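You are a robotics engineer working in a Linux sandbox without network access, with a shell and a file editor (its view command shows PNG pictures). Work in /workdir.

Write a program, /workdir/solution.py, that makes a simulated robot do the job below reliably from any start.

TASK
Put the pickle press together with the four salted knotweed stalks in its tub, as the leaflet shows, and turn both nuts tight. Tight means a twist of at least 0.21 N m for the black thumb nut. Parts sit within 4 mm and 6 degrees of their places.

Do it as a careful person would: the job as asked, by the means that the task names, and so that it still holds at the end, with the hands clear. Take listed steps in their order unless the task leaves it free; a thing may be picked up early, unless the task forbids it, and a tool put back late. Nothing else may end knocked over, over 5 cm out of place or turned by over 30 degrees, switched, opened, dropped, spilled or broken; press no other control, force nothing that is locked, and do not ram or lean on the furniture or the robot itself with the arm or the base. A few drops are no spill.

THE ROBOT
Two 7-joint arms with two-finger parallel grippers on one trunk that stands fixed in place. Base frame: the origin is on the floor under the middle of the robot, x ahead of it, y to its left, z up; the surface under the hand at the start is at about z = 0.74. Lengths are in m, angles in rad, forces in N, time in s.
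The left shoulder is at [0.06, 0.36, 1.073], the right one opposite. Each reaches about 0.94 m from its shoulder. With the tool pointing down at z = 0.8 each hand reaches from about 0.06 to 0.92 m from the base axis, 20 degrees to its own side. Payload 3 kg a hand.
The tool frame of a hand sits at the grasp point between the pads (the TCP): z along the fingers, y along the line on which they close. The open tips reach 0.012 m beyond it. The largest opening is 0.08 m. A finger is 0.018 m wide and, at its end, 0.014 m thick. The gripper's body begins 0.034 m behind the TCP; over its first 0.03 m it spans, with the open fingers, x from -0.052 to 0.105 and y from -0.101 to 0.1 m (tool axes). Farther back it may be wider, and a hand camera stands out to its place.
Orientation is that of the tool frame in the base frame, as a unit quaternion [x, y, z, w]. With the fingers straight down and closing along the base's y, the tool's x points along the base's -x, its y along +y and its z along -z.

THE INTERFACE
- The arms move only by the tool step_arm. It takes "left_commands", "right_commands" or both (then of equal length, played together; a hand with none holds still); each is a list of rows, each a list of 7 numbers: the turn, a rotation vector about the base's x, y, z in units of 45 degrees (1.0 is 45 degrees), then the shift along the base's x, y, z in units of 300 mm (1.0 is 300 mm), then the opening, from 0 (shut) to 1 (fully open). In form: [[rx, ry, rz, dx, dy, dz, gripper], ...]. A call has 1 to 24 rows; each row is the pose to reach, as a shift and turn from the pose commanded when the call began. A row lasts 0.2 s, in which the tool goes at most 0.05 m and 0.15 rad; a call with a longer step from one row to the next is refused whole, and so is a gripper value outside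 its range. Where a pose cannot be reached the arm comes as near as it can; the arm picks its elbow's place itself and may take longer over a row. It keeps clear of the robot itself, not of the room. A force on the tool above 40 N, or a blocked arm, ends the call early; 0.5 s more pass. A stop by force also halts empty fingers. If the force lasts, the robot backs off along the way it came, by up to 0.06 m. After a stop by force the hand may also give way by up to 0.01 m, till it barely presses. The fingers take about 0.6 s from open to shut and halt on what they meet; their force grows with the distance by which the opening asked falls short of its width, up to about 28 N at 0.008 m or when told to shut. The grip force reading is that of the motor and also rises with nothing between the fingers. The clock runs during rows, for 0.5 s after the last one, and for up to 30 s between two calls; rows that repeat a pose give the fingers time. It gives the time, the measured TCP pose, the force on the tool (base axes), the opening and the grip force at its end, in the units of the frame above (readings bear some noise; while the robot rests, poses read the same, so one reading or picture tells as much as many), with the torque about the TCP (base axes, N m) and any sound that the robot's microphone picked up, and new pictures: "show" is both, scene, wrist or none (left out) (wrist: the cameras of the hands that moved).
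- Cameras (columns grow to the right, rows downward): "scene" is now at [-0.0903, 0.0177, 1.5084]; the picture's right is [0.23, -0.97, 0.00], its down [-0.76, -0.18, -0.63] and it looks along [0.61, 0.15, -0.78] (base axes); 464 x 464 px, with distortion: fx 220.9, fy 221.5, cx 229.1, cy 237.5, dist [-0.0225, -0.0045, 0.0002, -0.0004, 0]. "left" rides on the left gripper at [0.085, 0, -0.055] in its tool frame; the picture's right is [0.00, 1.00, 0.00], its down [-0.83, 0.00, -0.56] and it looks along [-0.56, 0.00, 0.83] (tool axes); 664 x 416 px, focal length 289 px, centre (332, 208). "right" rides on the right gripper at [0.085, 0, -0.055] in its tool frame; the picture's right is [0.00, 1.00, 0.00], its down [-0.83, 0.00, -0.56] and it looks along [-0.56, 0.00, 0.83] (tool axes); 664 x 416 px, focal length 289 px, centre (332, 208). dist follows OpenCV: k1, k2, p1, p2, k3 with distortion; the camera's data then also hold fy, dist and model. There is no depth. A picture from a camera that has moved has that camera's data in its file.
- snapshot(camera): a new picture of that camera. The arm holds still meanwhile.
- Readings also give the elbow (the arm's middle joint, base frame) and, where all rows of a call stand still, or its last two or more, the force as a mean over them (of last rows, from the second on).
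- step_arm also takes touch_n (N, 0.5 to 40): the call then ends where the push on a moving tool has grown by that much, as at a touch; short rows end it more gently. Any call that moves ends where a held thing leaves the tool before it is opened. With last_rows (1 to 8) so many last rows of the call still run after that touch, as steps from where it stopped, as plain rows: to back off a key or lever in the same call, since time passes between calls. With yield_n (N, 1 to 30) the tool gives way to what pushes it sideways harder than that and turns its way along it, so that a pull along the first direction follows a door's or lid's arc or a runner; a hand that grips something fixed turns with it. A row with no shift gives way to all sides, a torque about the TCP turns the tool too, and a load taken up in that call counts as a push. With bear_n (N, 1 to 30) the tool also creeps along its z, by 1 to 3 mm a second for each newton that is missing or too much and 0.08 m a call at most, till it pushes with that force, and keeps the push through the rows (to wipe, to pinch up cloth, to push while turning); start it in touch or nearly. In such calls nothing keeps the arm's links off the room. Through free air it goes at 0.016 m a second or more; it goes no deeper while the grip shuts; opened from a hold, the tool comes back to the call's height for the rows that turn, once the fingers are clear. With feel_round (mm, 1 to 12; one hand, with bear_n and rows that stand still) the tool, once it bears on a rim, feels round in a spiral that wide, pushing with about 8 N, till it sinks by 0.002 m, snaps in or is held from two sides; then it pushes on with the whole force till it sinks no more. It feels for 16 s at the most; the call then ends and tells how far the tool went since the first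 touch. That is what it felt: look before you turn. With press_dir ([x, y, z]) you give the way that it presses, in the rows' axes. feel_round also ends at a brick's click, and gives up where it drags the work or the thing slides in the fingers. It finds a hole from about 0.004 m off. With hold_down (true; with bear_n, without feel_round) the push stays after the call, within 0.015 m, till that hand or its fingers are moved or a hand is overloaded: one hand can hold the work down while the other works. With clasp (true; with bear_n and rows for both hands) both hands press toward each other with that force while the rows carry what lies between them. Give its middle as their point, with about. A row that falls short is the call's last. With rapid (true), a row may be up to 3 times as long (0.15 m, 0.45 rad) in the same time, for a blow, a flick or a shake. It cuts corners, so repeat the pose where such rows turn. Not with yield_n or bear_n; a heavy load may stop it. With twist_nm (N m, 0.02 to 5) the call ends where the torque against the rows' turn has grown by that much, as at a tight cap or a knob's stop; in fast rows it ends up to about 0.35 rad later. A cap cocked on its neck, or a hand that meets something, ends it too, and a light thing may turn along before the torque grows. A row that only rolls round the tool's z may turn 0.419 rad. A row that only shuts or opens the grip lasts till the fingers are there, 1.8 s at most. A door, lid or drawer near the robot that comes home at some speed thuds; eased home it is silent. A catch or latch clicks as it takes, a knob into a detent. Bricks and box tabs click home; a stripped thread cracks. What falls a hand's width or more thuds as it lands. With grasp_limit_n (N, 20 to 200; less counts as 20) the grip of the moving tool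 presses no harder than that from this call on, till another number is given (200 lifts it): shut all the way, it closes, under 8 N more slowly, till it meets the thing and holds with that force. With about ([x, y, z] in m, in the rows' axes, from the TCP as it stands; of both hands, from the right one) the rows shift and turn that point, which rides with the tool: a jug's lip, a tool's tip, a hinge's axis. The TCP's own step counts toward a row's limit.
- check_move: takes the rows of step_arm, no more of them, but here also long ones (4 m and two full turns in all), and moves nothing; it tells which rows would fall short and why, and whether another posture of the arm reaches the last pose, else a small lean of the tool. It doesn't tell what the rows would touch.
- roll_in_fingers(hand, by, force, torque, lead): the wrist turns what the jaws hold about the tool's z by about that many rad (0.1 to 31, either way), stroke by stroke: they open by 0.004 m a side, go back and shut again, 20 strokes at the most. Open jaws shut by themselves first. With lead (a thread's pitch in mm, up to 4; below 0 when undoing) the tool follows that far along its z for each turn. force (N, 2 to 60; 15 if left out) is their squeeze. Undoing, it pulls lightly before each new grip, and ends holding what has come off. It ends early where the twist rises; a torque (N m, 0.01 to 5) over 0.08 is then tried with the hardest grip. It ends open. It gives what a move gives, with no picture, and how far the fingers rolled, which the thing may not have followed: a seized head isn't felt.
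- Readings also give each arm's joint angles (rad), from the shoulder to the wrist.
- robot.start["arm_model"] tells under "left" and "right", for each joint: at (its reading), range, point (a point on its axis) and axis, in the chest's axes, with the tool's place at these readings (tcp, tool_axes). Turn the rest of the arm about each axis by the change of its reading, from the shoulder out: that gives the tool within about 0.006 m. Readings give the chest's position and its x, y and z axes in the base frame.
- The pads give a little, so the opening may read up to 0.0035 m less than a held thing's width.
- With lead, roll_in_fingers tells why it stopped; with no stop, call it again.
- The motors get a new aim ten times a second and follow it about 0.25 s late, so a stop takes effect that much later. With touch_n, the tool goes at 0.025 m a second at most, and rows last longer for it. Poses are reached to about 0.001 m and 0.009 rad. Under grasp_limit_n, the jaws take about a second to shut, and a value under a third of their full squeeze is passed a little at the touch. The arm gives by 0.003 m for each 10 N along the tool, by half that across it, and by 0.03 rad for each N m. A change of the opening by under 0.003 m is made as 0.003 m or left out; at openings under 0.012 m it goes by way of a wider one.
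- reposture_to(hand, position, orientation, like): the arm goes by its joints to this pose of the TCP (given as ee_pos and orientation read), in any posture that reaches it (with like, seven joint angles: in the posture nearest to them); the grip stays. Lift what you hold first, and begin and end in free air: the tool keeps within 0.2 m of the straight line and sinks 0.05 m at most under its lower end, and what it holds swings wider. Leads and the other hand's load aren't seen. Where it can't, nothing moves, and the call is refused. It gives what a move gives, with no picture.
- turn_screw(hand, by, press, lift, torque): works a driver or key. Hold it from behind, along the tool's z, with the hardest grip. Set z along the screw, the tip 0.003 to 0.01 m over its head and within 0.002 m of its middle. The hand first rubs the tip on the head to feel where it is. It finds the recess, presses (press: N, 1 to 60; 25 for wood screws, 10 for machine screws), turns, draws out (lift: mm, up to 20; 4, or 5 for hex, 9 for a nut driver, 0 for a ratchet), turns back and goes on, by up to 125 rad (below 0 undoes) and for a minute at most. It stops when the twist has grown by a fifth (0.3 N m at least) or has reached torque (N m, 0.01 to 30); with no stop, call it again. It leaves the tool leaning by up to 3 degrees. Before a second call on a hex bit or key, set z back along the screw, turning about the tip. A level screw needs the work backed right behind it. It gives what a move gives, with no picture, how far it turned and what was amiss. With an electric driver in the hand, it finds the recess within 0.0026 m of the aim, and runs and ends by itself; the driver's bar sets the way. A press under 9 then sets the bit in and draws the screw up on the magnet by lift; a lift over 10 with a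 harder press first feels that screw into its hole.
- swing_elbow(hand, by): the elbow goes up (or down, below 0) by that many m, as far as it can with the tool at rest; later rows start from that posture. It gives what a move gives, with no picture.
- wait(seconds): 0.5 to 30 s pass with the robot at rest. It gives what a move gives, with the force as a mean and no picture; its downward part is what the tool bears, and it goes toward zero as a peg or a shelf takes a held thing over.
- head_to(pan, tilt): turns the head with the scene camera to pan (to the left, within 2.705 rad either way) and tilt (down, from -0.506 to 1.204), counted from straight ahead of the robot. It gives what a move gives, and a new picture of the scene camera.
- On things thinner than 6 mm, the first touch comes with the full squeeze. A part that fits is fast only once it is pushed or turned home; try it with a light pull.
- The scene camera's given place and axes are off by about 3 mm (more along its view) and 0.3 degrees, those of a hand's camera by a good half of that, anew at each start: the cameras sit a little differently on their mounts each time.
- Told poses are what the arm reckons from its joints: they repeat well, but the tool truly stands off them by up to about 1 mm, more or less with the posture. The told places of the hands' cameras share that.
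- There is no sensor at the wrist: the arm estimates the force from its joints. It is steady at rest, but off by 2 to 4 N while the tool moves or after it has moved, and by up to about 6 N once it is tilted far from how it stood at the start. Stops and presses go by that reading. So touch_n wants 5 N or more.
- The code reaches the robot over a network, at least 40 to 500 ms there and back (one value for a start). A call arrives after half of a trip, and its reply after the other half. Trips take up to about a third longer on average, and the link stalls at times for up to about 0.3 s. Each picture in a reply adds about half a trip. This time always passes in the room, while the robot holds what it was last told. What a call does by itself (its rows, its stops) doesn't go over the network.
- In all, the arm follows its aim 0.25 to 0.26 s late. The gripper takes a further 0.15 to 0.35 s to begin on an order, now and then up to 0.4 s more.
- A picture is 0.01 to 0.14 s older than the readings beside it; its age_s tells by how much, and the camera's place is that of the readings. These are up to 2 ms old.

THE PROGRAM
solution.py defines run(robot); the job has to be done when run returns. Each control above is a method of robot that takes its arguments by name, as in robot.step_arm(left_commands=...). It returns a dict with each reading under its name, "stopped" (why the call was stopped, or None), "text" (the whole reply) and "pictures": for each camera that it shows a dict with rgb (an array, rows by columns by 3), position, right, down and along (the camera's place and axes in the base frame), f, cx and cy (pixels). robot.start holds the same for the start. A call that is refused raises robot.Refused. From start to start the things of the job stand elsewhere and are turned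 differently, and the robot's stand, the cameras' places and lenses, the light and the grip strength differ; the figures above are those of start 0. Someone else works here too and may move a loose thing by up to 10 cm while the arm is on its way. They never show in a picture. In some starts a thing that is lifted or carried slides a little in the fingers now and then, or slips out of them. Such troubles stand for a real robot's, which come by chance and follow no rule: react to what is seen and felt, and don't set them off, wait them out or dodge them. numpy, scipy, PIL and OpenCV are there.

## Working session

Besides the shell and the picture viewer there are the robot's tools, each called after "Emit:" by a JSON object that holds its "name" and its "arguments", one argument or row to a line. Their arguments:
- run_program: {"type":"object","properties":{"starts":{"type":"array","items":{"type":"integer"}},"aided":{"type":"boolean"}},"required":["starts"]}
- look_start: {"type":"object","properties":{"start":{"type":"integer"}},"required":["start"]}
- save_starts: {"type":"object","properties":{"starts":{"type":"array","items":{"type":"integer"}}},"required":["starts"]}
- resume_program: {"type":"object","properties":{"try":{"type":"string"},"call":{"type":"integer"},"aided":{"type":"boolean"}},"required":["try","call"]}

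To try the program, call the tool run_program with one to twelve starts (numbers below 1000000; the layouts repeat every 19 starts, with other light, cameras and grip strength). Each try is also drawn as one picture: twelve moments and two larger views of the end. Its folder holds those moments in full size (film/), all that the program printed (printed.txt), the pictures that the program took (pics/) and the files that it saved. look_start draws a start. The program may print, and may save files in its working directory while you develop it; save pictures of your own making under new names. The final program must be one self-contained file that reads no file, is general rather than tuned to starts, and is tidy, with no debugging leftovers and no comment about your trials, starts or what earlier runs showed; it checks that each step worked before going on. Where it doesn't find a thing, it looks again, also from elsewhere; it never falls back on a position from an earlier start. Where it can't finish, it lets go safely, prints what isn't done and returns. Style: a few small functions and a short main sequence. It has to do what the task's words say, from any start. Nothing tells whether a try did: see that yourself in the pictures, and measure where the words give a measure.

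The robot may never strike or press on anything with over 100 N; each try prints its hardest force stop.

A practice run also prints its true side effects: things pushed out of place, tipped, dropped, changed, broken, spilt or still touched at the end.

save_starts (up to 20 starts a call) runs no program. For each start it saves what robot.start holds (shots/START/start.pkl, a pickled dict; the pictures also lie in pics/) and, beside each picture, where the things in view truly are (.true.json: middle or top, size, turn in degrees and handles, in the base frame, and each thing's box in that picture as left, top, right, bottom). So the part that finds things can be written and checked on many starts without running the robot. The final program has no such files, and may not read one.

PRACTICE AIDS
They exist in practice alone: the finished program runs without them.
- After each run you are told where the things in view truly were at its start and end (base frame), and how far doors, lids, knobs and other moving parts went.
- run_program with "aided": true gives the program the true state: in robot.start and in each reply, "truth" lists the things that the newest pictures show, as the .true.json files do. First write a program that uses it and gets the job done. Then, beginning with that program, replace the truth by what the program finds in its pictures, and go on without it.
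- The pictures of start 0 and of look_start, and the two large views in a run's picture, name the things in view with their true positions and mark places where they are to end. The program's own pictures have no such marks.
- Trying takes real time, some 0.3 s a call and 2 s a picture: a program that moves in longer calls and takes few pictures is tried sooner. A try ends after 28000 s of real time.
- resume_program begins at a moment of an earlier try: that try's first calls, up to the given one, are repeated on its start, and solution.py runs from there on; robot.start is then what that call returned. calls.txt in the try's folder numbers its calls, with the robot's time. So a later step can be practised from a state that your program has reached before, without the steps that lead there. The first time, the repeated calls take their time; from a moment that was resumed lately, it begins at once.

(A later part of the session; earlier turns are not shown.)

Emit:
{"name": "run_program", "arguments": {
  "starts": [0,1,2,3,4,5,6,7],
  "aided": true
}}

```text
start 0: the program ran to its end; ended at 634 s after 409 calls; force stops 0; side effects: none; picture: runs/025_start0/film.png
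truly, at the start (base frame, m): press base middle [0.461, -0.004, 0.798], turned -5.0 degrees; pickle tub middle [0.489, 0.353, 0.771], turned -88.0 degrees; drain grid middle [0.359, 0.35, 0.758], turned -88.0 degrees; pressing plate middle [0.346, 0.179, 0.767], turned 163.0 degrees; salted knotweed stalk middle [0.442, 0.202, 0.757], turned -88.0 degrees; salted knotweed stalk middle [0.47, 0.203, 0.757], turned -88.0 degrees; salted knotweed stalk middle [0.537, 0.135, 0.757], turned -147.0 degrees; salted knotweed stalk middle [0.6, 0.258, 0.748], turned 93.0 degrees; press bar middle [0.465, -0.259, 0.757], turned -5.0 degrees; bamboo sleeve middle [0.511, -0.113, 0.75], turned 10.0 degrees; bamboo sleeve middle [0.456, -0.171, 0.78], turned -70.0 degrees; black thumb nut middle [0.405, -0.18, 0.757], turned 90.0 degrees; black thumb nut middle [0.291, -0.043, 0.748], turned -18.0 degrees; pickle press leaflet middle [0.721, -0.014, 0.873], turned -86.0 degrees; pickling board middle [0.427, 0.277, 0.749], turned -88.0 degrees; fittings board middle [0.435, -0.21, 0.753], turned -90.0 degrees
truly, at the end (base frame, m): press base middle [0.461, -0.003, 0.798], turned -4.0 degrees; pickle tub middle [0.459, -0.004, 0.782], turned -4.0 degrees; drain grid middle [0.461, -0.004, 0.773], turned 176.0 degrees; pressing plate middle [0.46, -0.003, 0.803], turned 175.0 degrees; salted knotweed stalk middle [0.475, -0.005, 0.776], turned -94.0 degrees; salted knotweed stalk middle [0.447, -0.004, 0.776], turned -95.0 degrees; salted knotweed stalk middle [0.423, -0.002, 0.776], turned 86.0 degrees; press bar middle [0.465, -0.259, 0.757], turned -5.0 degrees; bamboo sleeve middle [0.493, -0.132, 0.75], turned -90.0 degrees; bamboo sleeve middle [0.543, -0.009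, 0.791], turned -45.0 degrees; black thumb nut middle [0.45, -0.401, 0.748], turned 90.0 degrees; black thumb nut middle [0.291, -0.043, 0.748], turned -18.0 degrees; pickling board middle [0.427, 0.277, 0.749], turned -88.0 degrees; fittings board middle [0.435, -0.21, 0.753], turned -90.0 degrees; pickle press leaflet middle [0.721, -0.014, 0.873], turned -86.0 degrees
Taking stock again: the tub slipped out of the fingers.
Taking stock again: the grid slipped out of the fingers.
Taking stock again: the stalk does not seem to sit in its place.
Taking stock again: the stalk slipped out of the fingers.
Taking stock again: the plate slipped out of the fingers.
Taking stock again: the sleeve slipped out of the fingers.
Taking stock again: no sleeve can be taken.
Taking stock again: no sleeve can be taken.
CRASH ^^
  File "solution.py", line 1683, in _trouble
    if len(_D.last)==3 and len(set(_D.last))==1 and 'slipped' not in m: raise RuntimeError('stuck: '+m)
                                                                        ^^^^^^^^^^^^^^^^^^^^^^^^^^^^^^^
RuntimeError: stuck: no sleeve can be taken

start 1: the program ran to its end; ended at 579 s after 469 calls; force stops 0; side effects: none; picture: runs/025_start1/film.png
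truly, at the start (base frame, m): press base middle [0.366, -0.033, 0.798], turned 160.0 degrees; pickle tub middle [0.445, 0.315, 0.771], turned -88.0 degrees; drain grid middle [0.292, 0.309, 0.758], turned -111.0 degrees; pressing plate middle [0.292, 0.138, 0.767], turned 15.0 degrees; salted knotweed stalk middle [0.4, 0.163, 0.757], turned -88.0 degrees; salted knotweed stalk middle [0.542, 0.024, 0.748], turned 64.0 degrees; salted knotweed stalk middle [0.456, 0.165, 0.757], turned -88.0 degrees; salted knotweed stalk middle [0.596, 0.204, 0.749], turned 94.0 degrees; press bar middle [0.385, -0.295, 0.757], turned 0.0 degrees; bamboo sleeve middle [0.536, -0.146, 0.771], turned -143.0 degrees; bamboo sleeve middle [0.43, -0.242, 0.78], turned -118.0 degrees; black thumb nut middle [0.376, -0.245, 0.757], turned 107.0 degrees; black thumb nut middle [0.241, -0.231, 0.748], turned -179.0 degrees; pickling board middle [0.384, 0.237, 0.749], turned -88.0 degrees; pickle press leaflet middle [0.702, -0.01, 0.873], turned -94.0 degrees; fittings board middle [0.385, -0.26, 0.753], turned -90.0 degrees
truly, at the end (base frame, m): press base middle [0.364, -0.034, 0.798], turned 161.0 degrees; pickle tub middle [0.363, -0.034, 0.782], turned -19.0 degrees; drain grid middle [0.364, -0.034, 0.773], turned 161.0 degrees; pressing plate middle [0.364, -0.033, 0.803], turned -19.0 degrees; salted knotweed stalk middle [0.401, -0.047, 0.776], turned 71.0 degrees; press bar middle [0.364, -0.034, 0.829], turned -19.0 degrees; bamboo sleeve middle [0.442, -0.061, 0.791], turned -104.0 degrees; bamboo sleeve middle [0.285, -0.006, 0.791], turned -116.0 degrees; black thumb nut middle [0.443, -0.06, 0.853], turned 131.0 degrees; black thumb nut middle [0.285, -0.007,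 0.853], turned 131.0 degrees; fittings board middle [0.385, -0.26, 0.753], turned -90.0 degrees
Taking stock again: the tub slipped out of the fingers.
Taking stock again: the tub is not where it was.
Taking stock again: no stalk can be taken.
Taking stock again: the sleeve slipped out of the fingers.
Taking stock again: the bar slipped out of the fingers.
Taking stock again: the nut slipped out of the fingers.
The press is put together and both nuts are tight.

start 2: the program ran to its end; ended at 414 s after 281 calls; force stops 0; side effects: none; picture: runs/025_start2/film.png
truly, at the start (base frame, m): press base middle [0.401, 0.011, 0.798], turned -84.0 degrees; pickle tub middle [0.441, 0.382, 0.771], turned -91.0 degrees; drain grid middle [0.298, 0.423, 0.758], turned 51.0 degrees; pressing plate middle [0.306, 0.251, 0.767], turned 83.0 degrees; salted knotweed stalk middle [0.52, 0.023, 0.748], turned 108.0 degrees; salted knotweed stalk middle [0.53, 0.161, 0.748], turned 93.0 degrees; salted knotweed stalk middle [0.444, 0.232, 0.757], turned -91.0 degrees; salted knotweed stalk middle [0.555, 0.287, 0.748], turned -89.0 degrees; press bar middle [0.399, -0.251, 0.757], turned 6.0 degrees; bamboo sleeve middle [0.386, -0.342, 0.771], turned -164.0 degrees; bamboo sleeve middle [0.405, -0.196, 0.78], turned -141.0 degrees; black thumb nut middle [0.344, -0.183, 0.757], turned -61.0 degrees; black thumb nut middle [0.253, -0.169, 0.752], turned 155.0 degrees; pickle press leaflet middle [0.693, -0.003, 0.873], turned -81.0 degrees; fittings board middle [0.396, -0.216, 0.753], turned -84.0 degrees; pickling board middle [0.376, 0.308, 0.749], turned -91.0 degrees
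truly, at the end (base frame, m): press base middle [0.402, 0.009, 0.798], turned -84.0 degrees; pickle tub middle [0.401, 0.009, 0.782], turned -84.0 degrees; drain grid middle [0.402, 0.009, 0.773], turned 96.0 degrees; pressing plate middle [0.306, 0.251, 0.767], turned 83.0 degrees; salted knotweed stalk middle [0.52, 0.023, 0.748], turned 108.0 degrees; salted knotweed stalk middle [0.423, 0.01, 0.799], turned 37.0 degrees; salted knotweed stalk middle [0.398, 0.047, 0.776], turned -174.0 degrees; salted knotweed stalk middle [0.462, 0.136, 0.748], turned -168.0 degrees; press bar middle [0.399, -0.251, 0.757], turned 6.0 degrees; bamboo sleeve middle [0.386, -0.342, 0.771], turned -164.0 degrees; bamboo sleeve middle [0.405, -0.196, 0.78], turned -141.0 degrees; black thumb nut middle [0.344, -0.183, 0.757], turned -61.0 degrees; black thumb nut middle [0.253, -0.169, 0.752], turned 155.0 degrees; fittings board middle [0.396, -0.216, 0.753], turned -84.0 degrees; pickle press leaflet middle [0.693, -0.003, 0.873], turned -81.0 degrees; pickling board middle [0.376, 0.308, 0.749], turned -91.0 degrees
Taking stock again: the tub slipped out of the fingers.
Taking stock again: the grid slipped out of the fingers.
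Taking stock again: the grid slipped out of the fingers.
Taking stock again: the stalk slipped out of the fingers.
Taking stock again: the stalk slipped out of the fingers.
Taking stock again: the stalk is not where it was.
Taking stock again: the stalk is not where it was.
CRASH le "solution.py", line 1683, in _trouble
    if len(_D.last)==3 and len(set(_D.last))==1 and 'slipped' not in m: raise RuntimeError('stuck: '+m)
                                                                        ^^^^^^^^^^^^^^^^^^^^^^^^^^^^^^^
RuntimeError: stuck: the stalk is not where it was

start 3: the program ran to its end; ended at 555 s after 417 calls; force stops 0; side effects: none; picture: runs/025_start3/film.png
truly, at the start (base frame, m): press base middle [0.416, -0.007, 0.798], turned -94.0 degrees; pickle tub middle [0.449, 0.36, 0.771], turned -90.0 degrees; drain grid middle [0.295, 0.364, 0.758], turned -177.0 degrees; pressing plate middle [0.301, 0.193, 0.767], turned -44.0 degrees; salted knotweed stalk middle [0.548, 0.385, 0.748], turned -88.0 degrees; salted knotweed stalk middle [0.426, 0.21, 0.757], turned -90.0 degrees; salted knotweed stalk middle [0.537, 0.022, 0.748], turned 70.0 degrees; salted knotweed stalk middle [0.574, 0.229, 0.748], turned 140.0 degrees; press bar middle [0.379, -0.25, 0.757], turned 2.0 degrees; bamboo sleeve middle [0.541, -0.193, 0.771], turned -130.0 degrees; bamboo sleeve middle [0.412, -0.184, 0.78], turned -88.0 degrees; black thumb nut middle [0.358, -0.179, 0.757], turned 176.0 degrees; black thumb nut middle [0.253, -0.099, 0.748], turned 78.0 degrees; pickle press leaflet middle [0.698, -0.049, 0.873], turned -82.0 degrees; pickling board middle [0.385, 0.285, 0.749], turned -90.0 degrees; fittings board middle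 [0.378, -0.215, 0.753], turned -88.0 degrees
truly, at the end (base frame, m): press base middle [0.418, -0.009, 0.798], turned -93.0 degrees; pickle tub middle [0.418, -0.01, 0.782], turned -93.0 degrees; drain grid middle [0.418, -0.01, 0.773], turned 87.0 degrees; pressing plate middle [0.419, -0.01, 0.803], turned -93.0 degrees; salted knotweed stalk middle [0.419, 0.029, 0.776], turned 176.0 degrees; salted knotweed stalk middle [0.419, 0.004, 0.776], turned 176.0 degrees; salted knotweed stalk middle [0.416, -0.022, 0.776], turned -3.0 degrees; salted knotweed stalk middle [0.415, -0.049, 0.776], turned -3.0 degrees; press bar middle [0.418, -0.008, 0.829], turned 87.0 degrees; bamboo sleeve middle [0.423, 0.073, 0.791], turned -132.0 degrees; bamboo sleeve middle [0.413, -0.093, 0.791], turned -91.0 degrees; black thumb nut middle [0.413, -0.092, 0.853], turned 177.0 degrees; black thumb nut middle [0.423, 0.074, 0.853], turned 116.0 degrees; fittings board middle [0.378, -0.215, 0.753], turned -88.0 degrees; pickling board middle [0.385, 0.285, 0.749], turned -90.0 degrees
Taking stock again: the stalk slipped out of the fingers.
Taking stock again: the stalk does not seem to sit in its place.
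Taking stock again: the stalk slipped out of the fingers.
Taking stock again: the stalk slipped out of the fingers.
Taking stock again: the stalk does not seem to sit in its place.
The press is put together and both nuts are tight.

start 4: the program ran to its end; ended at 738 s after 556 calls; force stops 0; side effects: none; picture: runs/025_start4/film.png
truly, at the start (base frame, m): press base middle [0.371, -0.043, 0.798], turned 53.0 degrees; pickle tub middle [0.425, 0.341, 0.771], turned 105.0 degrees; drain grid middle [0.279, 0.318, 0.758], turned 110.0 degrees; pressing plate middle [0.315, 0.178, 0.767], turned -87.0 degrees; salted knotweed stalk middle [0.556, 0.306, 0.748], turned -148.0 degrees; salted knotweed stalk middle [0.422, 0.184, 0.757], turned -87.0 degrees; salted knotweed stalk middle [0.45, 0.185, 0.757], turned -87.0 degrees; salted knotweed stalk middle [0.538, -0.062, 0.748], turned -117.0 degrees; press bar middle [0.365, -0.294, 0.757], turned -169.0 degrees; bamboo sleeve middle [0.473, -0.36, 0.771], turned -104.0 degrees; bamboo sleeve middle [0.42, -0.23, 0.78], turned -90.0 degrees; black thumb nut middle [0.355, -0.23, 0.757], turned 90.0 degrees; black thumb nut middle [0.24, -0.213, 0.748], turned 13.0 degrees; fittings board middle [0.385, -0.26, 0.753], turned -90.0 degrees; pickle press leaflet middle [0.707, -0.07, 0.873], turned -98.0 degrees; pickling board middle [0.377, 0.256, 0.749], turned -87.0 degrees
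truly, at the end (base frame, m): press base middle [0.37, -0.043, 0.798], turned 53.0 degrees; pickle tub middle [0.369, -0.041, 0.782], turned 53.0 degrees; drain grid middle [0.368, -0.041, 0.773], turned 53.0 degrees; pressing plate middle [0.37, -0.042, 0.803], turned -127.0 degrees; salted knotweed stalk middle [0.391, -0.01, 0.776], turned 143.0 degrees; salted knotweed stalk middle [0.375, -0.029, 0.776], turned 143.0 degrees; press bar middle [0.37, -0.042, 0.829], turned -127.0 degrees; bamboo sleeve middle [0.32, -0.109, 0.791], turned -90.0 degrees; bamboo sleeve middle [0.419, 0.024, 0.791], turned -88.0 degrees; black thumb nut middle [0.28, -0.158, 0.748], turned -10.0 degrees; black thumb nut middle [0.419, 0.024, 0.853], turned 144.0 degrees; pickling board middle [0.377, 0.256, 0.749], turned -87.0 degrees; fittings board middle [0.385, -0.26, 0.753], turned -90.0 degrees; pickle press leaflet middle [0.707, -0.07, 0.873], turned -98.0 degrees
Taking stock again: the tub slipped out of the fingers.
Taking stock again: the fingers met something on their way to the tub.
Taking stock again: the tub does not seem to sit in its place.
Taking stock again: the stalk slipped out of the fingers.
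Taking stock again: the stalk does not seem to sit in its place.
Taking stock again: the stalk slipped out of the fingers.
Taking stock again: the sleeve slipped out of the fingers.
Taking stock again: the sleeve slipped out of the fingers.
Taking stock again: the nut slipped out of the fingers.
Taking stock again: no nut can be taken.
Taking stock again: no nut can be taken.
CRASH ^^^^^
  File "solution.py", line 1683, in _trouble
    if len(_D.last)==3 and len(set(_D.last))==1 and 'slipped' not in m: raise RuntimeError('stuck: '+m)
                                                                        ^^^^^^^^^^^^^^^^^^^^^^^^^^^^^^^
RuntimeError: stuck: no nut can be taken

start 5: the program ran to its end; ended at 780 s after 515 calls; force stops 0; side effects: none; picture: runs/025_start5/film.png
truly, at the start (base frame, m): press base middle [0.4, -0.006, 0.798], turned -89.0 degrees; pickle tub middle [0.441, 0.379, 0.771], turned -90.0 degrees; drain grid middle [0.296, 0.473, 0.757], turned 109.0 degrees; pressing plate middle [0.285, 0.231, 0.767], turned 139.0 degrees; salted knotweed stalk middle [0.39, 0.229, 0.757], turned -90.0 degrees; salted knotweed stalk middle [0.482, 0.109, 0.748], turned 174.0 degrees; salted knotweed stalk middle [0.446, 0.229, 0.757], turned -90.0 degrees; salted knotweed stalk middle [0.555, 0.27, 0.748], turned -133.0 degrees; press bar middle [0.385, -0.245, 0.757], turned 0.0 degrees; bamboo sleeve middle [0.542, -0.069, 0.771], turned 26.0 degrees; bamboo sleeve middle [0.42, -0.18, 0.78], turned -90.0 degrees; black thumb nut middle [0.355, -0.18, 0.757], turned 90.0 degrees; black thumb nut middle [0.282, -0.072, 0.748], turned 100.0 degrees; pickling board middle [0.377, 0.304, 0.749], turned -90.0 degrees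; pickle press leaflet middle [0.677, -0.042, 0.873], turned -90.0 degrees; fittings board middle [0.385, -0.21, 0.753], turned -90.0 degrees
truly, at the end (base frame, m): press base middle [0.4, -0.005, 0.798], turned -89.0 degrees; pickle tub middle [0.4, -0.006, 0.782], turned -89.0 degrees; drain grid middle [0.401, -0.006, 0.773], turned 90.0 degrees; pressing plate middle [0.4, -0.006, 0.803], turned 91.0 degrees; salted knotweed stalk middle [0.4, 0.034, 0.776], turned -180.0 degrees; press bar middle [0.568, -0.031, 0.754], turned 90.0 degrees; bamboo sleeve middle [0.402, -0.088, 0.791], turned 25.0 degrees; bamboo sleeve middle [0.398, 0.077, 0.791], turned -86.0 degrees; black thumb nut middle [0.355, -0.18, 0.757], turned 90.0 degrees; black thumb nut middle [0.282, -0.072, 0.748], turned 100.0 degrees; fittings board middle [0.385, -0.21, 0.753], turned -90.0 degrees; pickling board middle [0.376, 0.305, 0.749], turned -90.0 degrees; pickle press leaflet middle [0.677, -0.042, 0.873], turned -90.0 degrees
Taking stock again: the tub is not where it was.
Taking stock again: the grid slipped out of the fingers.
Taking stock again: the stalk slipped out of the fingers.
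Taking stock again: the sleeve slipped out of the fingers.
Taking stock again: the bar slipped out of the fingers.
Taking stock again: the bar is not where it was.
Taking stock again: no bar can be taken.
Taking stock again: no bar can be taken.
Taking stock again: the bar is not where it was.
Taking stock again: no bar can be taken.
Taking stock again: no bar can be taken.
CRASH ^^^^^
  File "solution.py", line 1683, in _trouble
    if len(_D.last)==3 and len(set(_D.last))==1 and 'slipped' not in m: raise RuntimeError('stuck: '+m)
                                                                        ^^^^^^^^^^^^^^^^^^^^^^^^^^^^^^^
RuntimeError: stuck: no bar can be taken

start 6: the program ran to its end; ended at 408 s after 292 calls; force stops 0; side effects: none; picture: runs/025_start6/film.png
truly, at the start (base frame, m): press base middle [0.467, -0.035, 0.798], turned -12.0 degrees; pickle tub middle [0.549, 0.36, 0.771], turned -90.0 degrees; drain grid middle [0.394, 0.362, 0.758], turned -168.0 degrees; pressing plate middle [0.383, 0.236, 0.767], turned 3.0 degrees; salted knotweed stalk middle [0.64, 0.046, 0.748], turned -46.0 degrees; salted knotweed stalk middle [0.703, 0.379, 0.748], turned 135.0 degrees; salted knotweed stalk middle [0.507, 0.112, 0.754], turned -124.0 degrees; salted knotweed stalk middle [0.683, 0.198, 0.749], turned 64.0 degrees; press bar middle [0.485, -0.245, 0.757], turned 0.0 degrees; bamboo sleeve middle [0.536, -0.33, 0.771], turned -9.0 degrees; bamboo sleeve middle [0.501, -0.162, 0.78], turned -95.0 degrees; black thumb nut middle [0.455, -0.18, 0.757], turned 90.0 degrees; black thumb nut middle [0.355, 0.089, 0.748], turned -2.0 degrees; pickle press leaflet middle [0.808, 0.035, 0.873], turned -92.0 degrees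; fittings board middle [0.485, -0.21, 0.753], turned -90.0 degrees; pickling board middle [0.485, 0.285, 0.749], turned -90.0 degrees
truly, at the end (base frame, m): press base middle [0.467, -0.035, 0.798], turned -12.0 degrees; pickle tub middle [0.468, -0.034, 0.782], turned -12.0 degrees; drain grid middle [0.467, -0.035, 0.773], turned 168.0 degrees; pressing plate middle [0.437, 0.094, 0.773], turned -28.0 degrees; salted knotweed stalk middle [0.428, -0.026, 0.776], turned 78.0 degrees; salted knotweed stalk middle [0.505, -0.043, 0.776], turned -102.0 degrees; salted knotweed stalk middle [0.454, -0.032, 0.776], turned 77.0 degrees; salted knotweed stalk middle [0.48, -0.037, 0.776], turned 78.0 degrees; press bar middle [0.485, -0.245, 0.757], turned 0.0 degrees; bamboo sleeve middle [0.536, -0.33, 0.771], turned -9.0 degrees; bamboo sleeve middle [0.501, -0.162, 0.78], turned -95.0 degrees; black thumb nut middle [0.455, -0.18, 0.757], turned 90.0 degrees; black thumb nut middle [0.354, 0.089, 0.748], turned 1.0 degrees; fittings board middle [0.485, -0.21, 0.753], turned -90.0 degrees; pickling board middle [0.485, 0.285, 0.749], turned -90.0 degrees; pickle press leaflet middle [0.808, 0.035, 0.873], turned -92.0 degrees
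Taking stock again: the plate slipped out of the fingers.
Taking stock again: no plate can be taken.
Taking stock again: the plate is not where it was.
Taking stock again: no plate can be taken.
Taking stock again: the plate is not where it was.
Taking stock again: the plate is not where it was.
CRASH le "solution.py", line 1683, in _trouble
    if len(_D.last)==3 and len(set(_D.last))==1 and 'slipped' not in m: raise RuntimeError('stuck: '+m)
                                                                        ^^^^^^^^^^^^^^^^^^^^^^^^^^^^^^^
RuntimeError: stuck: the plate is not where it was

start 7: the program ran to its end; ended at 324 s after 184 calls; force stops 0; side effects: none; picture: runs/025_start7/film.png
truly, at the start (base frame, m): press base middle [0.439, -0.002, 0.798], turned -177.0 degrees; pickle tub middle [0.49, 0.356, 0.771], turned -90.0 degrees; drain grid middle [0.37, 0.371, 0.758], turned 92.0 degrees; pressing plate middle [0.343, 0.218, 0.767], turned 159.0 degrees; salted knotweed stalk middle [0.582, 0.249, 0.748], turned 96.0 degrees; salted knotweed stalk middle [0.466, 0.206, 0.757], turned -90.0 degrees; salted knotweed stalk middle [0.494, 0.206, 0.757], turned -90.0 degrees; salted knotweed stalk middle [0.594, 0.102, 0.748], turned -137.0 degrees; press bar middle [0.435, -0.245, 0.757], turned 0.0 degrees; bamboo sleeve middle [0.587, -0.303, 0.771], turned 41.0 degrees; bamboo sleeve middle [0.47, -0.18, 0.78], turned -90.0 degrees; black thumb nut middle [0.405, -0.18, 0.757], turned 90.0 degrees; black thumb nut middle [0.356, -0.112, 0.748], turned 64.0 degrees; pickling board middle [0.425, 0.281, 0.749], turned -90.0 degrees; fittings board middle [0.435, -0.21, 0.753], turned -90.0 degrees; pickle press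 leaflet middle [0.734, -0.002, 0.873], turned -85.0 degrees
truly, at the end (base frame, m): press base middle [0.434, -0.001, 0.798], turned -176.0 degrees; pickle tub middle [0.433, -0.002, 0.782], turned 4.0 degrees; drain grid middle [0.409, -0.002, 0.798], turned 4.0 degrees; pressing plate middle [0.343, 0.218, 0.767], turned 159.0 degrees; salted knotweed stalk middle [0.582, 0.249, 0.748], turned 96.0 degrees; salted knotweed stalk middle [0.466, 0.206, 0.757], turned -90.0 degrees; salted knotweed stalk middle [0.494, 0.206, 0.757], turned -90.0 degrees; salted knotweed stalk middle [0.594, 0.102, 0.748], turned -137.0 degrees; press bar middle [0.435, -0.245, 0.757], turned 0.0 degrees; bamboo sleeve middle [0.587, -0.303, 0.771], turned 41.0 degrees; bamboo sleeve middle [0.47, -0.18, 0.78], turned -90.0 degrees; black thumb nut middle [0.405, -0.18, 0.757], turned 90.0 degrees; black thumb nut middle [0.356, -0.112, 0.748], turned 64.0 degrees; fittings board middle [0.435, -0.21, 0.753], turned -90.0 degrees; pickling board middle [0.425, 0.281, 0.749], turned -90.0 degrees; pickle press leaflet middle [0.734, -0.002, 0.873], turned -85.0 degrees
Taking stock again: the grid slipped out of the fingers.
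Taking stock again: the grid slipped out of the fingers.
Taking stock again: the grid is not where it was.
Taking stock again: no grid can be taken.
Taking stock again: no grid can be taken.
CRASH ^^^^
  File "solution.py", line 1683, in _trouble
    if len(_D.last)==3 and len(set(_D.last))==1 and 'slipped' not in m: raise RuntimeError('stuck: '+m)
                                                                        ^^^^^^^^^^^^^^^^^^^^^^^^^^^^^^^
RuntimeError: stuck: no grid can be taken
```

```bash
cd /workdir && wc -l src/*.py && ls runs | tail -12 && cat dev/lg.sh && cat dev/drop.py
```

```text
  181 src/a_geom.py
  214 src/b_models.py
  324 src/c_vision.py
  274 src/d_plan.py
  163 src/e_job.py
  424 src/f_job.py
 1580 total
024_start37
024_start38
024_start40
024_start41
025_start0
025_start1
025_start2
025_start3
025_start4
025_start5
025_start6
025_start7
#!/bin/bash
# lg.sh rundir [pattern] [width]
grep -E "${2:-.}" $1/log.txt | cut -c1-${3:-170}


# ---- DROP INJECTION
import random as _random
class _D: rows=None; side=None; p=0.4; name=None; last=[]; rng=None; only=None
def _picked(r,s,b,p):
    if r and _D.rng.random()<_D.p and (not _D.only or p.thing.model.name in _D.only): _D.rows,_D.side,_D.name,_D.open=_D.rng.randrange(1,15),p.arm.side,p.thing.model.name,min(1,(p.arm.width+0.008)/0.08)
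_wrap('pick',_picked)
_wrap('check_hold',before=lambda *a:setattr(_D,'rows',None))
def _step(robot,kw):
    key=f'{_D.side}_commands'
    if _D.rows is not None and key in kw:
        rows=kw[key]
        if _D.rows>=len(rows): _D.rows-=len(rows)
        else:
            rows=rows[:_D.rows+3]
            for row in rows[_D.rows:]: row[6]=_D.open
            _D.rows=None; robot.step_arm(**{key:rows}); _S.n+=1
            r=robot.step_arm(**{key:[[0]*7]}); _log('DROP',_D.name,r[_D.side+'_ee_pos']); return r
    return robot.step_arm(**kw)
_S.hook=_step
def _ident(r,s,b,p):
    if _D.name:
        T={tuple(t['centre']):t for L in _S.old for t in L if _NAME.get(t['name'])==_D.name}
        ok=[t for t in b.things() if t.model.name==_D.name]
        _log('  TRUTH',_D.name,[(t['centre'],t['tilt'],t['foot_top_z']) for t in T.values()][:4],'found',[t.pose[:3,3].round(3).tolist() for t in ok if t in b.loose])
        if r: _D.name=None
_wrap('identify',_ident)
def _trouble(s,m):
    _D.last=(_D.last+[m])[-3:]
    if len(_D.last)==3 and len(set(_D.last))==1 and 'slipped' not in m: raise RuntimeError('stuck: '+m)
_wrap('__init__',before=_trouble,owner=Trouble)
tighten_both=lambda bench:None
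ATTEMPTS=30
_run2=run
def run(robot):
    _D.rng=_random.Random(int(abs(sum(robot.start['right_ee_pos']))*1e4)+int(robot.start['pictures']['left']['rgb'].sum()))
    _run2(robot)
```

```bash
cd /workdir && cat src/a_geom.py src/b_models.py
```

```text
"""Assemble the pickle press as its leaflet shows and tighten both thumb nuts.

Every part has a small 3-D model. The hand cameras find the parts by colour and
locate them by fitting the models' edges; grasps are chosen against the same models.
"""
import itertools
import math
from bisect import bisect
from contextlib import suppress
from copy import copy
from dataclasses import dataclass, replace
from functools import lru_cache

import cv2
import numpy as np
from scipy.optimize import linprog
from scipy.spatial.transform import Rotation

MM = 0.001
DEG = np.pi / 180
X, Y, Z = np.eye(3)
TABLE = 0.74


# ---------------------------------------------------------------- geometry

def shift(x=0.0, y=0.0, z=0.0):
    pose = np.eye(4)
    pose[:3, 3] = x, y, z
    return pose


def turn(vector):
    pose = np.eye(4)
    pose[:3, :3] = cv2.Rodrigues(np.asarray(vector, float))[0]
    return pose


def inv(pose):
    out = np.eye(4)
    out[:3, :3] = pose[:3, :3].T
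    out[:3, 3] = -pose[:3, :3].T @ pose[:3, 3]
    return out


def apply(pose, points):
    return points @ pose[:3, :3].T + pose[:3, 3]


def unit(v):
    return v / np.maximum(np.linalg.norm(v, axis=-1, keepdims=True), 1e-12)


def angle(a, b):
    return np.arccos(np.clip(unit(a) @ unit(b), -1, 1))


def wrap(a, period=2 * np.pi):
    return (a + period / 2) % period - period / 2


def rotvec(a, b):
    """The turn, about the base's axes, that takes pose a to pose b."""
    return Rotation.from_matrix(b[:3, :3] @ a[:3, :3].T).as_rotvec()


def moved(pose, by=(0, 0, 0), turned=(0, 0, 0)):
    """The pose turned about its own origin and shifted, both in the base's axes."""
    out = turn(turned) @ pose
    out[:3, 3] = pose[:3, 3] + by
    return out


def raised(pose, by):
    return moved(pose, by * Z)


def backed(tool, by):
    return tool @ shift(z=-by)


def heading(pose):
    return np.arctan2(pose[1, 0], pose[0, 0])


def upright(pose, z):
    """The pose set level at this height."""
    return shift(*pose[:2, 3], z) @ turn(heading(pose) * Z)


def gap(a, b):
    return np.linalg.norm(a[:3, 3] - b[:3, 3])


def apart(a, b):
    """How far points within a part's width of two poses may lie from one another."""
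    return gap(a, b) + 0.06 * np.linalg.norm(rotvec(a, b))


def both(half):
    return -half, half


def ramp(value, zero, one):
    return np.clip((value - zero) / (one - zero), 0, 1)


@dataclass
class Solids:
    """Boxes and cylinders (along z), each given by its middle's pose and its half sizes."""
    pose: np.ndarray
    half: np.ndarray
    round: np.ndarray

    def at(self, pose):
        return Solids(pose @ self.pose, self.half, self.round)

    def first(self):
        return Solids(self.pose[:1], self.half[:1], self.round[:1])

    def local(self, points):
        return (points - self.pose[:, None, :3, 3]) @ self.pose[:, :3, :3]

    def outside(self, points):
        """Signed distances, solids by points."""
        q = np.abs(self.local(points))
        q[self.round, :, 0] = np.hypot(q[self.round, :, 0], q[self.round, :, 1])
        q[self.round, :, 1] = -1
        q -= self.half[:, None]
        deepest = np.maximum(np.maximum(q[..., 0], q[..., 1]), q[..., 2])
        q = np.maximum(q, 0)
        return np.sqrt(np.einsum("snk,snk->sn", q, q)) + np.minimum(deepest, 0)

    def distance(self, points):
        return self.outside(points).min(0, initial=1)

    def near(self, points, reach):
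        """Those of the solids that come within this reach of any of the points."""
        keep = self.outside(points).min(1) < reach
        return Solids(self.pose[keep], self.half[keep], self.round[keep])

    def entry(self, starts, ends):
        """How far along each ray it first enters a solid: below 1 if before its end."""
        origin = self.local(np.atleast_2d(starts))
        ray = self.local(ends) - origin + 1e-12
        half = self.half[:, None] - 0.25 * MM
        a, b = (-half - origin) / ray, (half - origin) / ray
        enter, leave = np.minimum(a, b).max(2), np.maximum(a, b).min(2)
        square = (ray[..., :2] ** 2).sum(2)
        mid = -(ray[..., :2] * origin[..., :2]).sum(2) / square
        spread = mid ** 2 - ((origin[..., :2] ** 2).sum(2) - half[..., 0] ** 2) / square
        root = np.where(self.round[:, None], np.sqrt(np.maximum(spread, 0)), np.inf)
        enter, leave = np.maximum(enter, mid - root), np.minimum(leave, mid + root)
        return np.where((enter < leave) & (leave > 0), enter, 1).min(0, initial=1)

    def skin(self, step):
        """Points all over the surfaces, about a step apart."""
        out = []
        for pose, half, is_round in zip(self.pose, self.half, self.round):
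            axes = [np.linspace(-1, 1, int(np.ceil(2 * h / step)) + 1) for h in half]
            q = np.stack(np.meshgrid(*axes), -1).reshape(-1, 3)
            q = q[np.abs(q).max(1) == 1]
            if is_round:
                q[:, :2] = unit(q[:, :2]) * np.abs(q[:, :2]).max(1, keepdims=True)
            out.append(apply(pose, q * half))
        return np.vstack(out)


def union(*solids):
    return Solids(*(np.concatenate([getattr(s, key) for s in solids]) for key in ("pose", "half", "round")))


def box(xs, ys, zs):
    """A box between these bounds, in mm."""
    bounds = np.array([xs, ys, zs]) * MM
    return Solids(shift(*bounds.mean(1))[None], np.ptp(bounds, axis=1)[None] / 2, np.array([False]))


def cylinder(radius, zs, x=0.0, y=0.0):
    """An upright cylinder, in mm."""
    return replace(box((x - radius, x + radius), (y - radius, y + radius), zs), round=np.array([True]))


# ---------------------------------------------------------------- models (sizes in mm)

SIDES = tuple(itertools.product((-1, 1), repeat=2))


def line(a, b, count, bulge=(0, 0, 0)):
    """Samples along an edge. A row holds a point, the edge's direction and, if the edge is
    rounded, the way from the middle of the rounding to its crest."""
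    a, b = np.array(a) * MM, np.array(b) * MM
    share = 0.04 + 0.92 * (np.arange(count)[:, None] + 0.5) / count
    return np.hstack([a + share * (b - a), np.tile(np.r_[unit(b - a), np.array(bulge) * MM], (count, 1))])


def rectangle(xs, ys, z, counts=(14, 14), out=0.0, up=0.0):
    return np.vstack([line((xs[0], y, z), (xs[1], y, z), counts[0], (0, s * out, up)) for s, y in zip(both(1), ys)]
                     + [line((x, ys[0], z), (x, ys[1], z), counts[1], (s * out, 0, up)) for s, x in zip(both(1), xs)])


def ring(radius, z, x=0.0, count=16, lobe=0.0, out=0.0, up=0.0):
    def at(a):
        r = radius + lobe * np.cos(6 * a)
        return np.stack([x + r * np.cos(a), r * np.sin(a), np.full(count, z)], 1) * MM
    a = np.arange(count) * 2 * np.pi / count
    along = unit(at(a + 1e-3) - at(a - 1e-3))
    return np.hstack([at(a), along, (out * np.cross(along, Z) + up * Z) * MM])


def posts(hx, hy, zs, radius, count, x=0.0):
    """The four rounded upright edges of a block, or the outline of a cylinder."""
    return np.vstack([line(*((x + s * hx, t * hy, z) for z in zs), count, radius * unit(np.array([s, t, 0])))
                      for s, t in SIDES])


def carried(pose, edges):
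    return np.hstack([apply(pose, edges[:, :3]), edges[:, 3:6] @ pose[:3, :3].T, edges[:, 6:] @ pose[:3, :3].T])


def pattern(inside, outside):
    """Points (mm) that should and should not have a thing's colour, with their weights."""
    return np.vstack([np.c_[np.array(points) * MM, np.full(len(points), sign / len(points))]
                      for points, sign in ((inside, 1), (outside, -1))])


def border(hx, hy, z, x=0.0):
    nx, ny = (int(np.clip(h / 7, 2, 7)) for h in (hx, hy))
    return rectangle((x - hx, x + hx), both(hy), z, (nx, ny))[:, :3] / MM


def patch(hx, hy, z, edge=4.0):
    return pattern(border(hx - edge, hy - edge, z), border(hx + edge, hy + edge, z))


def circles(radii, levels):
    return np.vstack([ring(r, z, count=8)[:, :3] / MM for r in radii for z in levels])


def wood(red, yellow, light):
    return ramp(red, 0.03, 0.09)


def pine(red, yellow, light):
    return ramp(yellow, 0.07, 0.15) * ramp(red, 0.09, 0.05)


def green(red, yellow, light):
    return ramp(red, -0.12, -0.22) * ramp(red + 0.55 * yellow, 0.06, 0.02)


def bamboo(red, yellow, light):
    return ramp(red, -0.01, -0.06) * ramp(yellow, 0.2, 0.3) * ramp(red + 0.55 * yellow, 0.02, 0.06)


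def glass(red, yellow, light):
    return np.clip(-red / 0.05, -0.5, 1.5) * ramp(yellow, 0.3, 0.2) * ramp(light, -1.4, -1.0)


def white(red, yellow, light):
    return np.clip(light, -1, 0.7) / 0.5 - 3 * np.abs(yellow)


def black(red, yellow, light):
    return np.clip(-light, -0.7, 1.2) - 2 * np.clip(yellow, 0, 0.6)


@dataclass(eq=False)
class Model:
    name: str
    solids: Solids
    edges: np.ndarray
    cue: object = None                 # how well a colour suits it
    stances: tuple = ()                # (pose on a level top, colour pattern, yaws to try)
    clear: bool = False                # can be seen through
    size: float = 0.05                 # the half size that its distance is judged by

    @property
    def large(self):
        return self.size > 0.07


def yaws(span, step):
    return np.arange(0, span, step) * DEG


LYING = turn(90 * DEG * Y)
LEAN = shift(0, -3 * MM, 4 * MM) @ turn(57.2 * DEG * X)
ROD_X, ROD_TOP, BASE_TOP = 83, 115, 19

BASE = Model(
    "base",
    union(box(both(106.9), both(64.7), (0, BASE_TOP)),
          *(box((s * 61.3, s * 66.1), both(56.2), (BASE_TOP, 27)) for s in (-1, 1)),
          *(box((s * 30, s * 61.3), (t * 51.2, t * 56.2), (BASE_TOP, 27)) for s, t in SIDES),
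          *(cylinder(3.9, (BASE_TOP, ROD_TOP), s * ROD_X) for s in (-1, 1))),
    np.vstack([rectangle(both(x), both(64.6), z, (22, 16)) for x, z in ((106.7, 0), (107, 18.8))]
              + [line((s * x, -50, 27.1), (s * x, 50, 27.1), 8) for s in (-1, 1) for x in (61.1, 66)]
              + [line((s * 32, t * y, 27.1), (s * 60, t * y, 27.1), 3) for s, t in SIDES for y in (51.2, 56.2)]
              + [ring(3.8, 114.8, x, 8) for x in both(ROD_X)] + [posts(0, 0, (25, 113), 3.8, 16, x) for x in both(ROD_X)]),
    wood, ((shift(), patch(107, 65, 14, 5), yaws(180, 4)),), size=0.08)

TUB = Model(
    "tub",
    union(box(both(60), both(50), (0, 3.8)),
          *(box((s * 57.2, s * 60), both(50), (0, 45)) for s in (-1, 1)),
          *(box(both(60), (s * 47.2, s * 50), (0, 45)) for s in (-1, 1))),
    np.vstack([rectangle(both(58.5), both(48.5), 43.4, (18, 18), out, 1.06) for out in both(1.06)]
              + [rectangle(both(56.2), both(46.2), 3.8, (18, 18), 2.7, -2.7), posts(53.5, 43.5, (5, 42), 6.5, 8)]),
    glass, ((shift(), patch(62, 52, 22, 8), yaws(180, 5)),), clear=True)

GRID = Model(
    "grid",
    union(box(both(55.4), both(44.1), (0, 4.1)), box(both(3.3), both(42.2), (0, 19)),
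          *(box((s * a, s * b), both(44.1), (0, 11.9)) for s in (-1, 1) for a, b in ((22.7, 29.2), (48.8, 55.4))),
          *(box(both(55.4), (s * 40.9, s * 44.1), (0, 11.9)) for s in (-1, 1))),
    np.vstack([rectangle(both(55.3), both(44), 11.9), rectangle(both(3.3), both(42.2), 19, (1, 10))]
              + [line((s * x, -38, 11.9), (s * x, 38, 11.9), 8) for s in (-1, 1) for x in (22.7, 29.2, 48.8)]
              + [line((s * a, t * 40.9, 11.9), (s * (a + 17), t * 40.9, 11.9), 3) for s, t in SIDES for a in (4, 30)]
              + [rectangle((x - 1.9, x + 1.9), both(30), 4.1, (1, 5)) for x in (-39, -13, 13, 39)]),
    white, ((shift(), pattern([(x, y, 12) for x in (-52, -26, 0, 26, 52) for y in (-36, -18, 0, 18, 36)]
                              + [(x, y, 12) for x in (-39, -13, 13, 39) for y in both(42)],
                              [(x, y, 4) for x in (-39, -13, 13, 39) for y in (-26, -13, 0, 13, 26)]
                              + list(border(60, 49, 4))), yaws(180, 4)),))

PLATE = Model(
    "plate",
    union(box(both(55.3), both(45.2), (0, 7)), box(both(29.4), both(11.5), (0, 34.8))),
    np.vstack([rectangle(both(55), both(45), z, out=0.2, up=up) for z, up in ((0.3, -0.2), (6.7, 0.2))]
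              + [rectangle(both(28.5), both(10.5), 33.7, (10, 5), 1, 1), posts(28.5, 10.5, (9, 32), 1.4, 4),
                 posts(55, 45, (1, 7), 0.3, 2)]),
    wood, ((shift(), patch(55.5, 45, 6), yaws(180, 5)),))

BAR = Model(
    "bar", box(both(99.8), both(15.8), (0, 15.8)),
    np.vstack([rectangle(both(99.7), both(15.8), z, (26, 6)) for z in (0, 15.7)]
              + [ring(4.6, 15.7, s * ROD_X) for s in (-1, 1)]),
    wood, ((shift(), patch(100, 16, 10, 5), yaws(180, 3)),))

SLEEVE = Model(
    "sleeve", cylinder(10.4, both(30.2)),
    np.vstack([ring(r, s * z) for r, z in ((10.4, 30.2), (4.4, 30.8)) for s in (-1, 1)] + [posts(0, 0, both(29), 10.5, 16)]),
    bamboo, ((shift(z=30.7 * MM), pattern(circles([5], (12, 30, 48)), circles([17], (12, 30, 48))), (0,)),
             (shift(z=10.4 * MM) @ LYING, patch(30.5, 10.4, 10, 4.5), yaws(180, 10))), size=0.02)

STALK = Model(
    "stalk", cylinder(8.5, both(36)),
    np.vstack([ring(6.8, s * 35.1, out=1.2, up=s * 1.2) for s in (-1, 1)] + [posts(0, 0, both(34), 8.5, 16)]),
    green, ((shift(z=8.5 * MM) @ LYING, patch(37, 9, 8.5), yaws(180, 7.5)),), size=0.025)

NUT_MARKS = pattern(circles([12], [15]), circles((5, 7, 22), [15]))
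KEELED = shift(-7 * MM, 0, 7.2 * MM) @ turn(51 * DEG * Y)
NUT = Model(
    "nut", union(cylinder(15, (7.9, 16.8)), cylinder(9.3, (0, 7.9))),
    np.vstack([ring(15.9, z, 0, 36, 0.9) for z in (8, 16)] + [ring(r, z) for r, z in ((4, 17.2), (8.3, 17.2), (9.3, 0))]),
    black, ((shift(), NUT_MARKS, (0,)),
            (shift(z=17 * MM) @ turn(180 * DEG * X), NUT_MARKS, (0,)),
            (KEELED, pattern(apply(KEELED, ring(12, 16)[:, :3]) / MM, apply(KEELED, ring(6, 17)[:, :3]) / MM),
             yaws(360, 20))), size=0.015)

BOARD = Model(
    "pickling board",
    union(box(both(150), both(125), (0, 9)),
          *(box((x - 3, x + 3), (y - 6, y + 6), (9, 17)) for x in (53, 97) for y in range(-1, 112, 28))),
    np.vstack([rectangle(both(150), both(125), z, (24, 24)) for z in (0, 8)]),
    pine, ((shift(), patch(150, 125, 8, 6), yaws(180, 3) - np.pi),), size=0.1)

TRAY = Model(
    "fittings board",
    union(box(both(64.6), both(124.6), (0, 9)), *(cylinder(4, (9, 26), -30, y) for y in (35, 90))),
    np.vstack([rectangle(both(64.5), both(124.5), z, (14, 24)) for z in (0, 8.5)]),
    pine, ((shift(), patch(65, 125, 8, 6), yaws(180, 3) - np.pi),), size=0.1)

LEAFLET = Model(
    "leaflet",
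    union(box(both(210), (-2, 310), (-4, 0)).at(LEAN), box(both(210), (60, 195), (0, 90))),
    carried(LEAN, np.vstack([rectangle(both(210), (0, 305), 0, (20, 20)), rectangle((43, 156.6), (10.7, 79.4), 0)])),
    wood, ((shift(), pattern(*(apply(LEAN, np.array([(x, y, 0) for x, y in points]) * MM) / MM for points in (
        [(x, y) for x in (55, 100, 145) for y in (20, 70)] + [(-135, 45), (-70, 20)]
        + [(x + dx, 115) for x in (-152, -50, 50, 152) for dx in (-28, 28)],
        [(x, y) for x in (-180, -25, 30, 170) for y in (20, 70)] + [(x, 115) for x in (-101, 0, 101)]))),
        yaws(84, 3) - 132 * DEG),), size=0.1)

PADS = Model(
    "pads", box(both(1), both(1), both(1)),
    np.vstack([line((a[0], s * a[1], a[2]), (b[0], s * b[1], b[2]), 8) for s in (-1, 1) for a, b in (
        ((8.8, 40.4, 9.4), (8.8, 49, 9.4)), ((8.8, 49.3, 9.3), (8.8, 49.3, -5.4)),
        ((8, 48.1, -5.8), (-8.5, 48.4, -5.6)), ((-8.8, 47.9, -5.6), (-8.8, 40.9, -5.6)))]), size=0.2)


def fingers(opening):
    """Both fingers in the tool's frame."""
    a = opening / 2 / MM
    return union(*(box(both(hx), (s * (a + inner), s * (a + outer)), zs) for s in (-1, 1) for hx, inner, outer, zs in (
        (9, 0, 14.3, (-6, 12)), (9.5, 5, 18.5, (-12, -6)), (10, 9, 22.5, (-18, -12)), (10.5, 10, 27, (-36, -18)))))
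```

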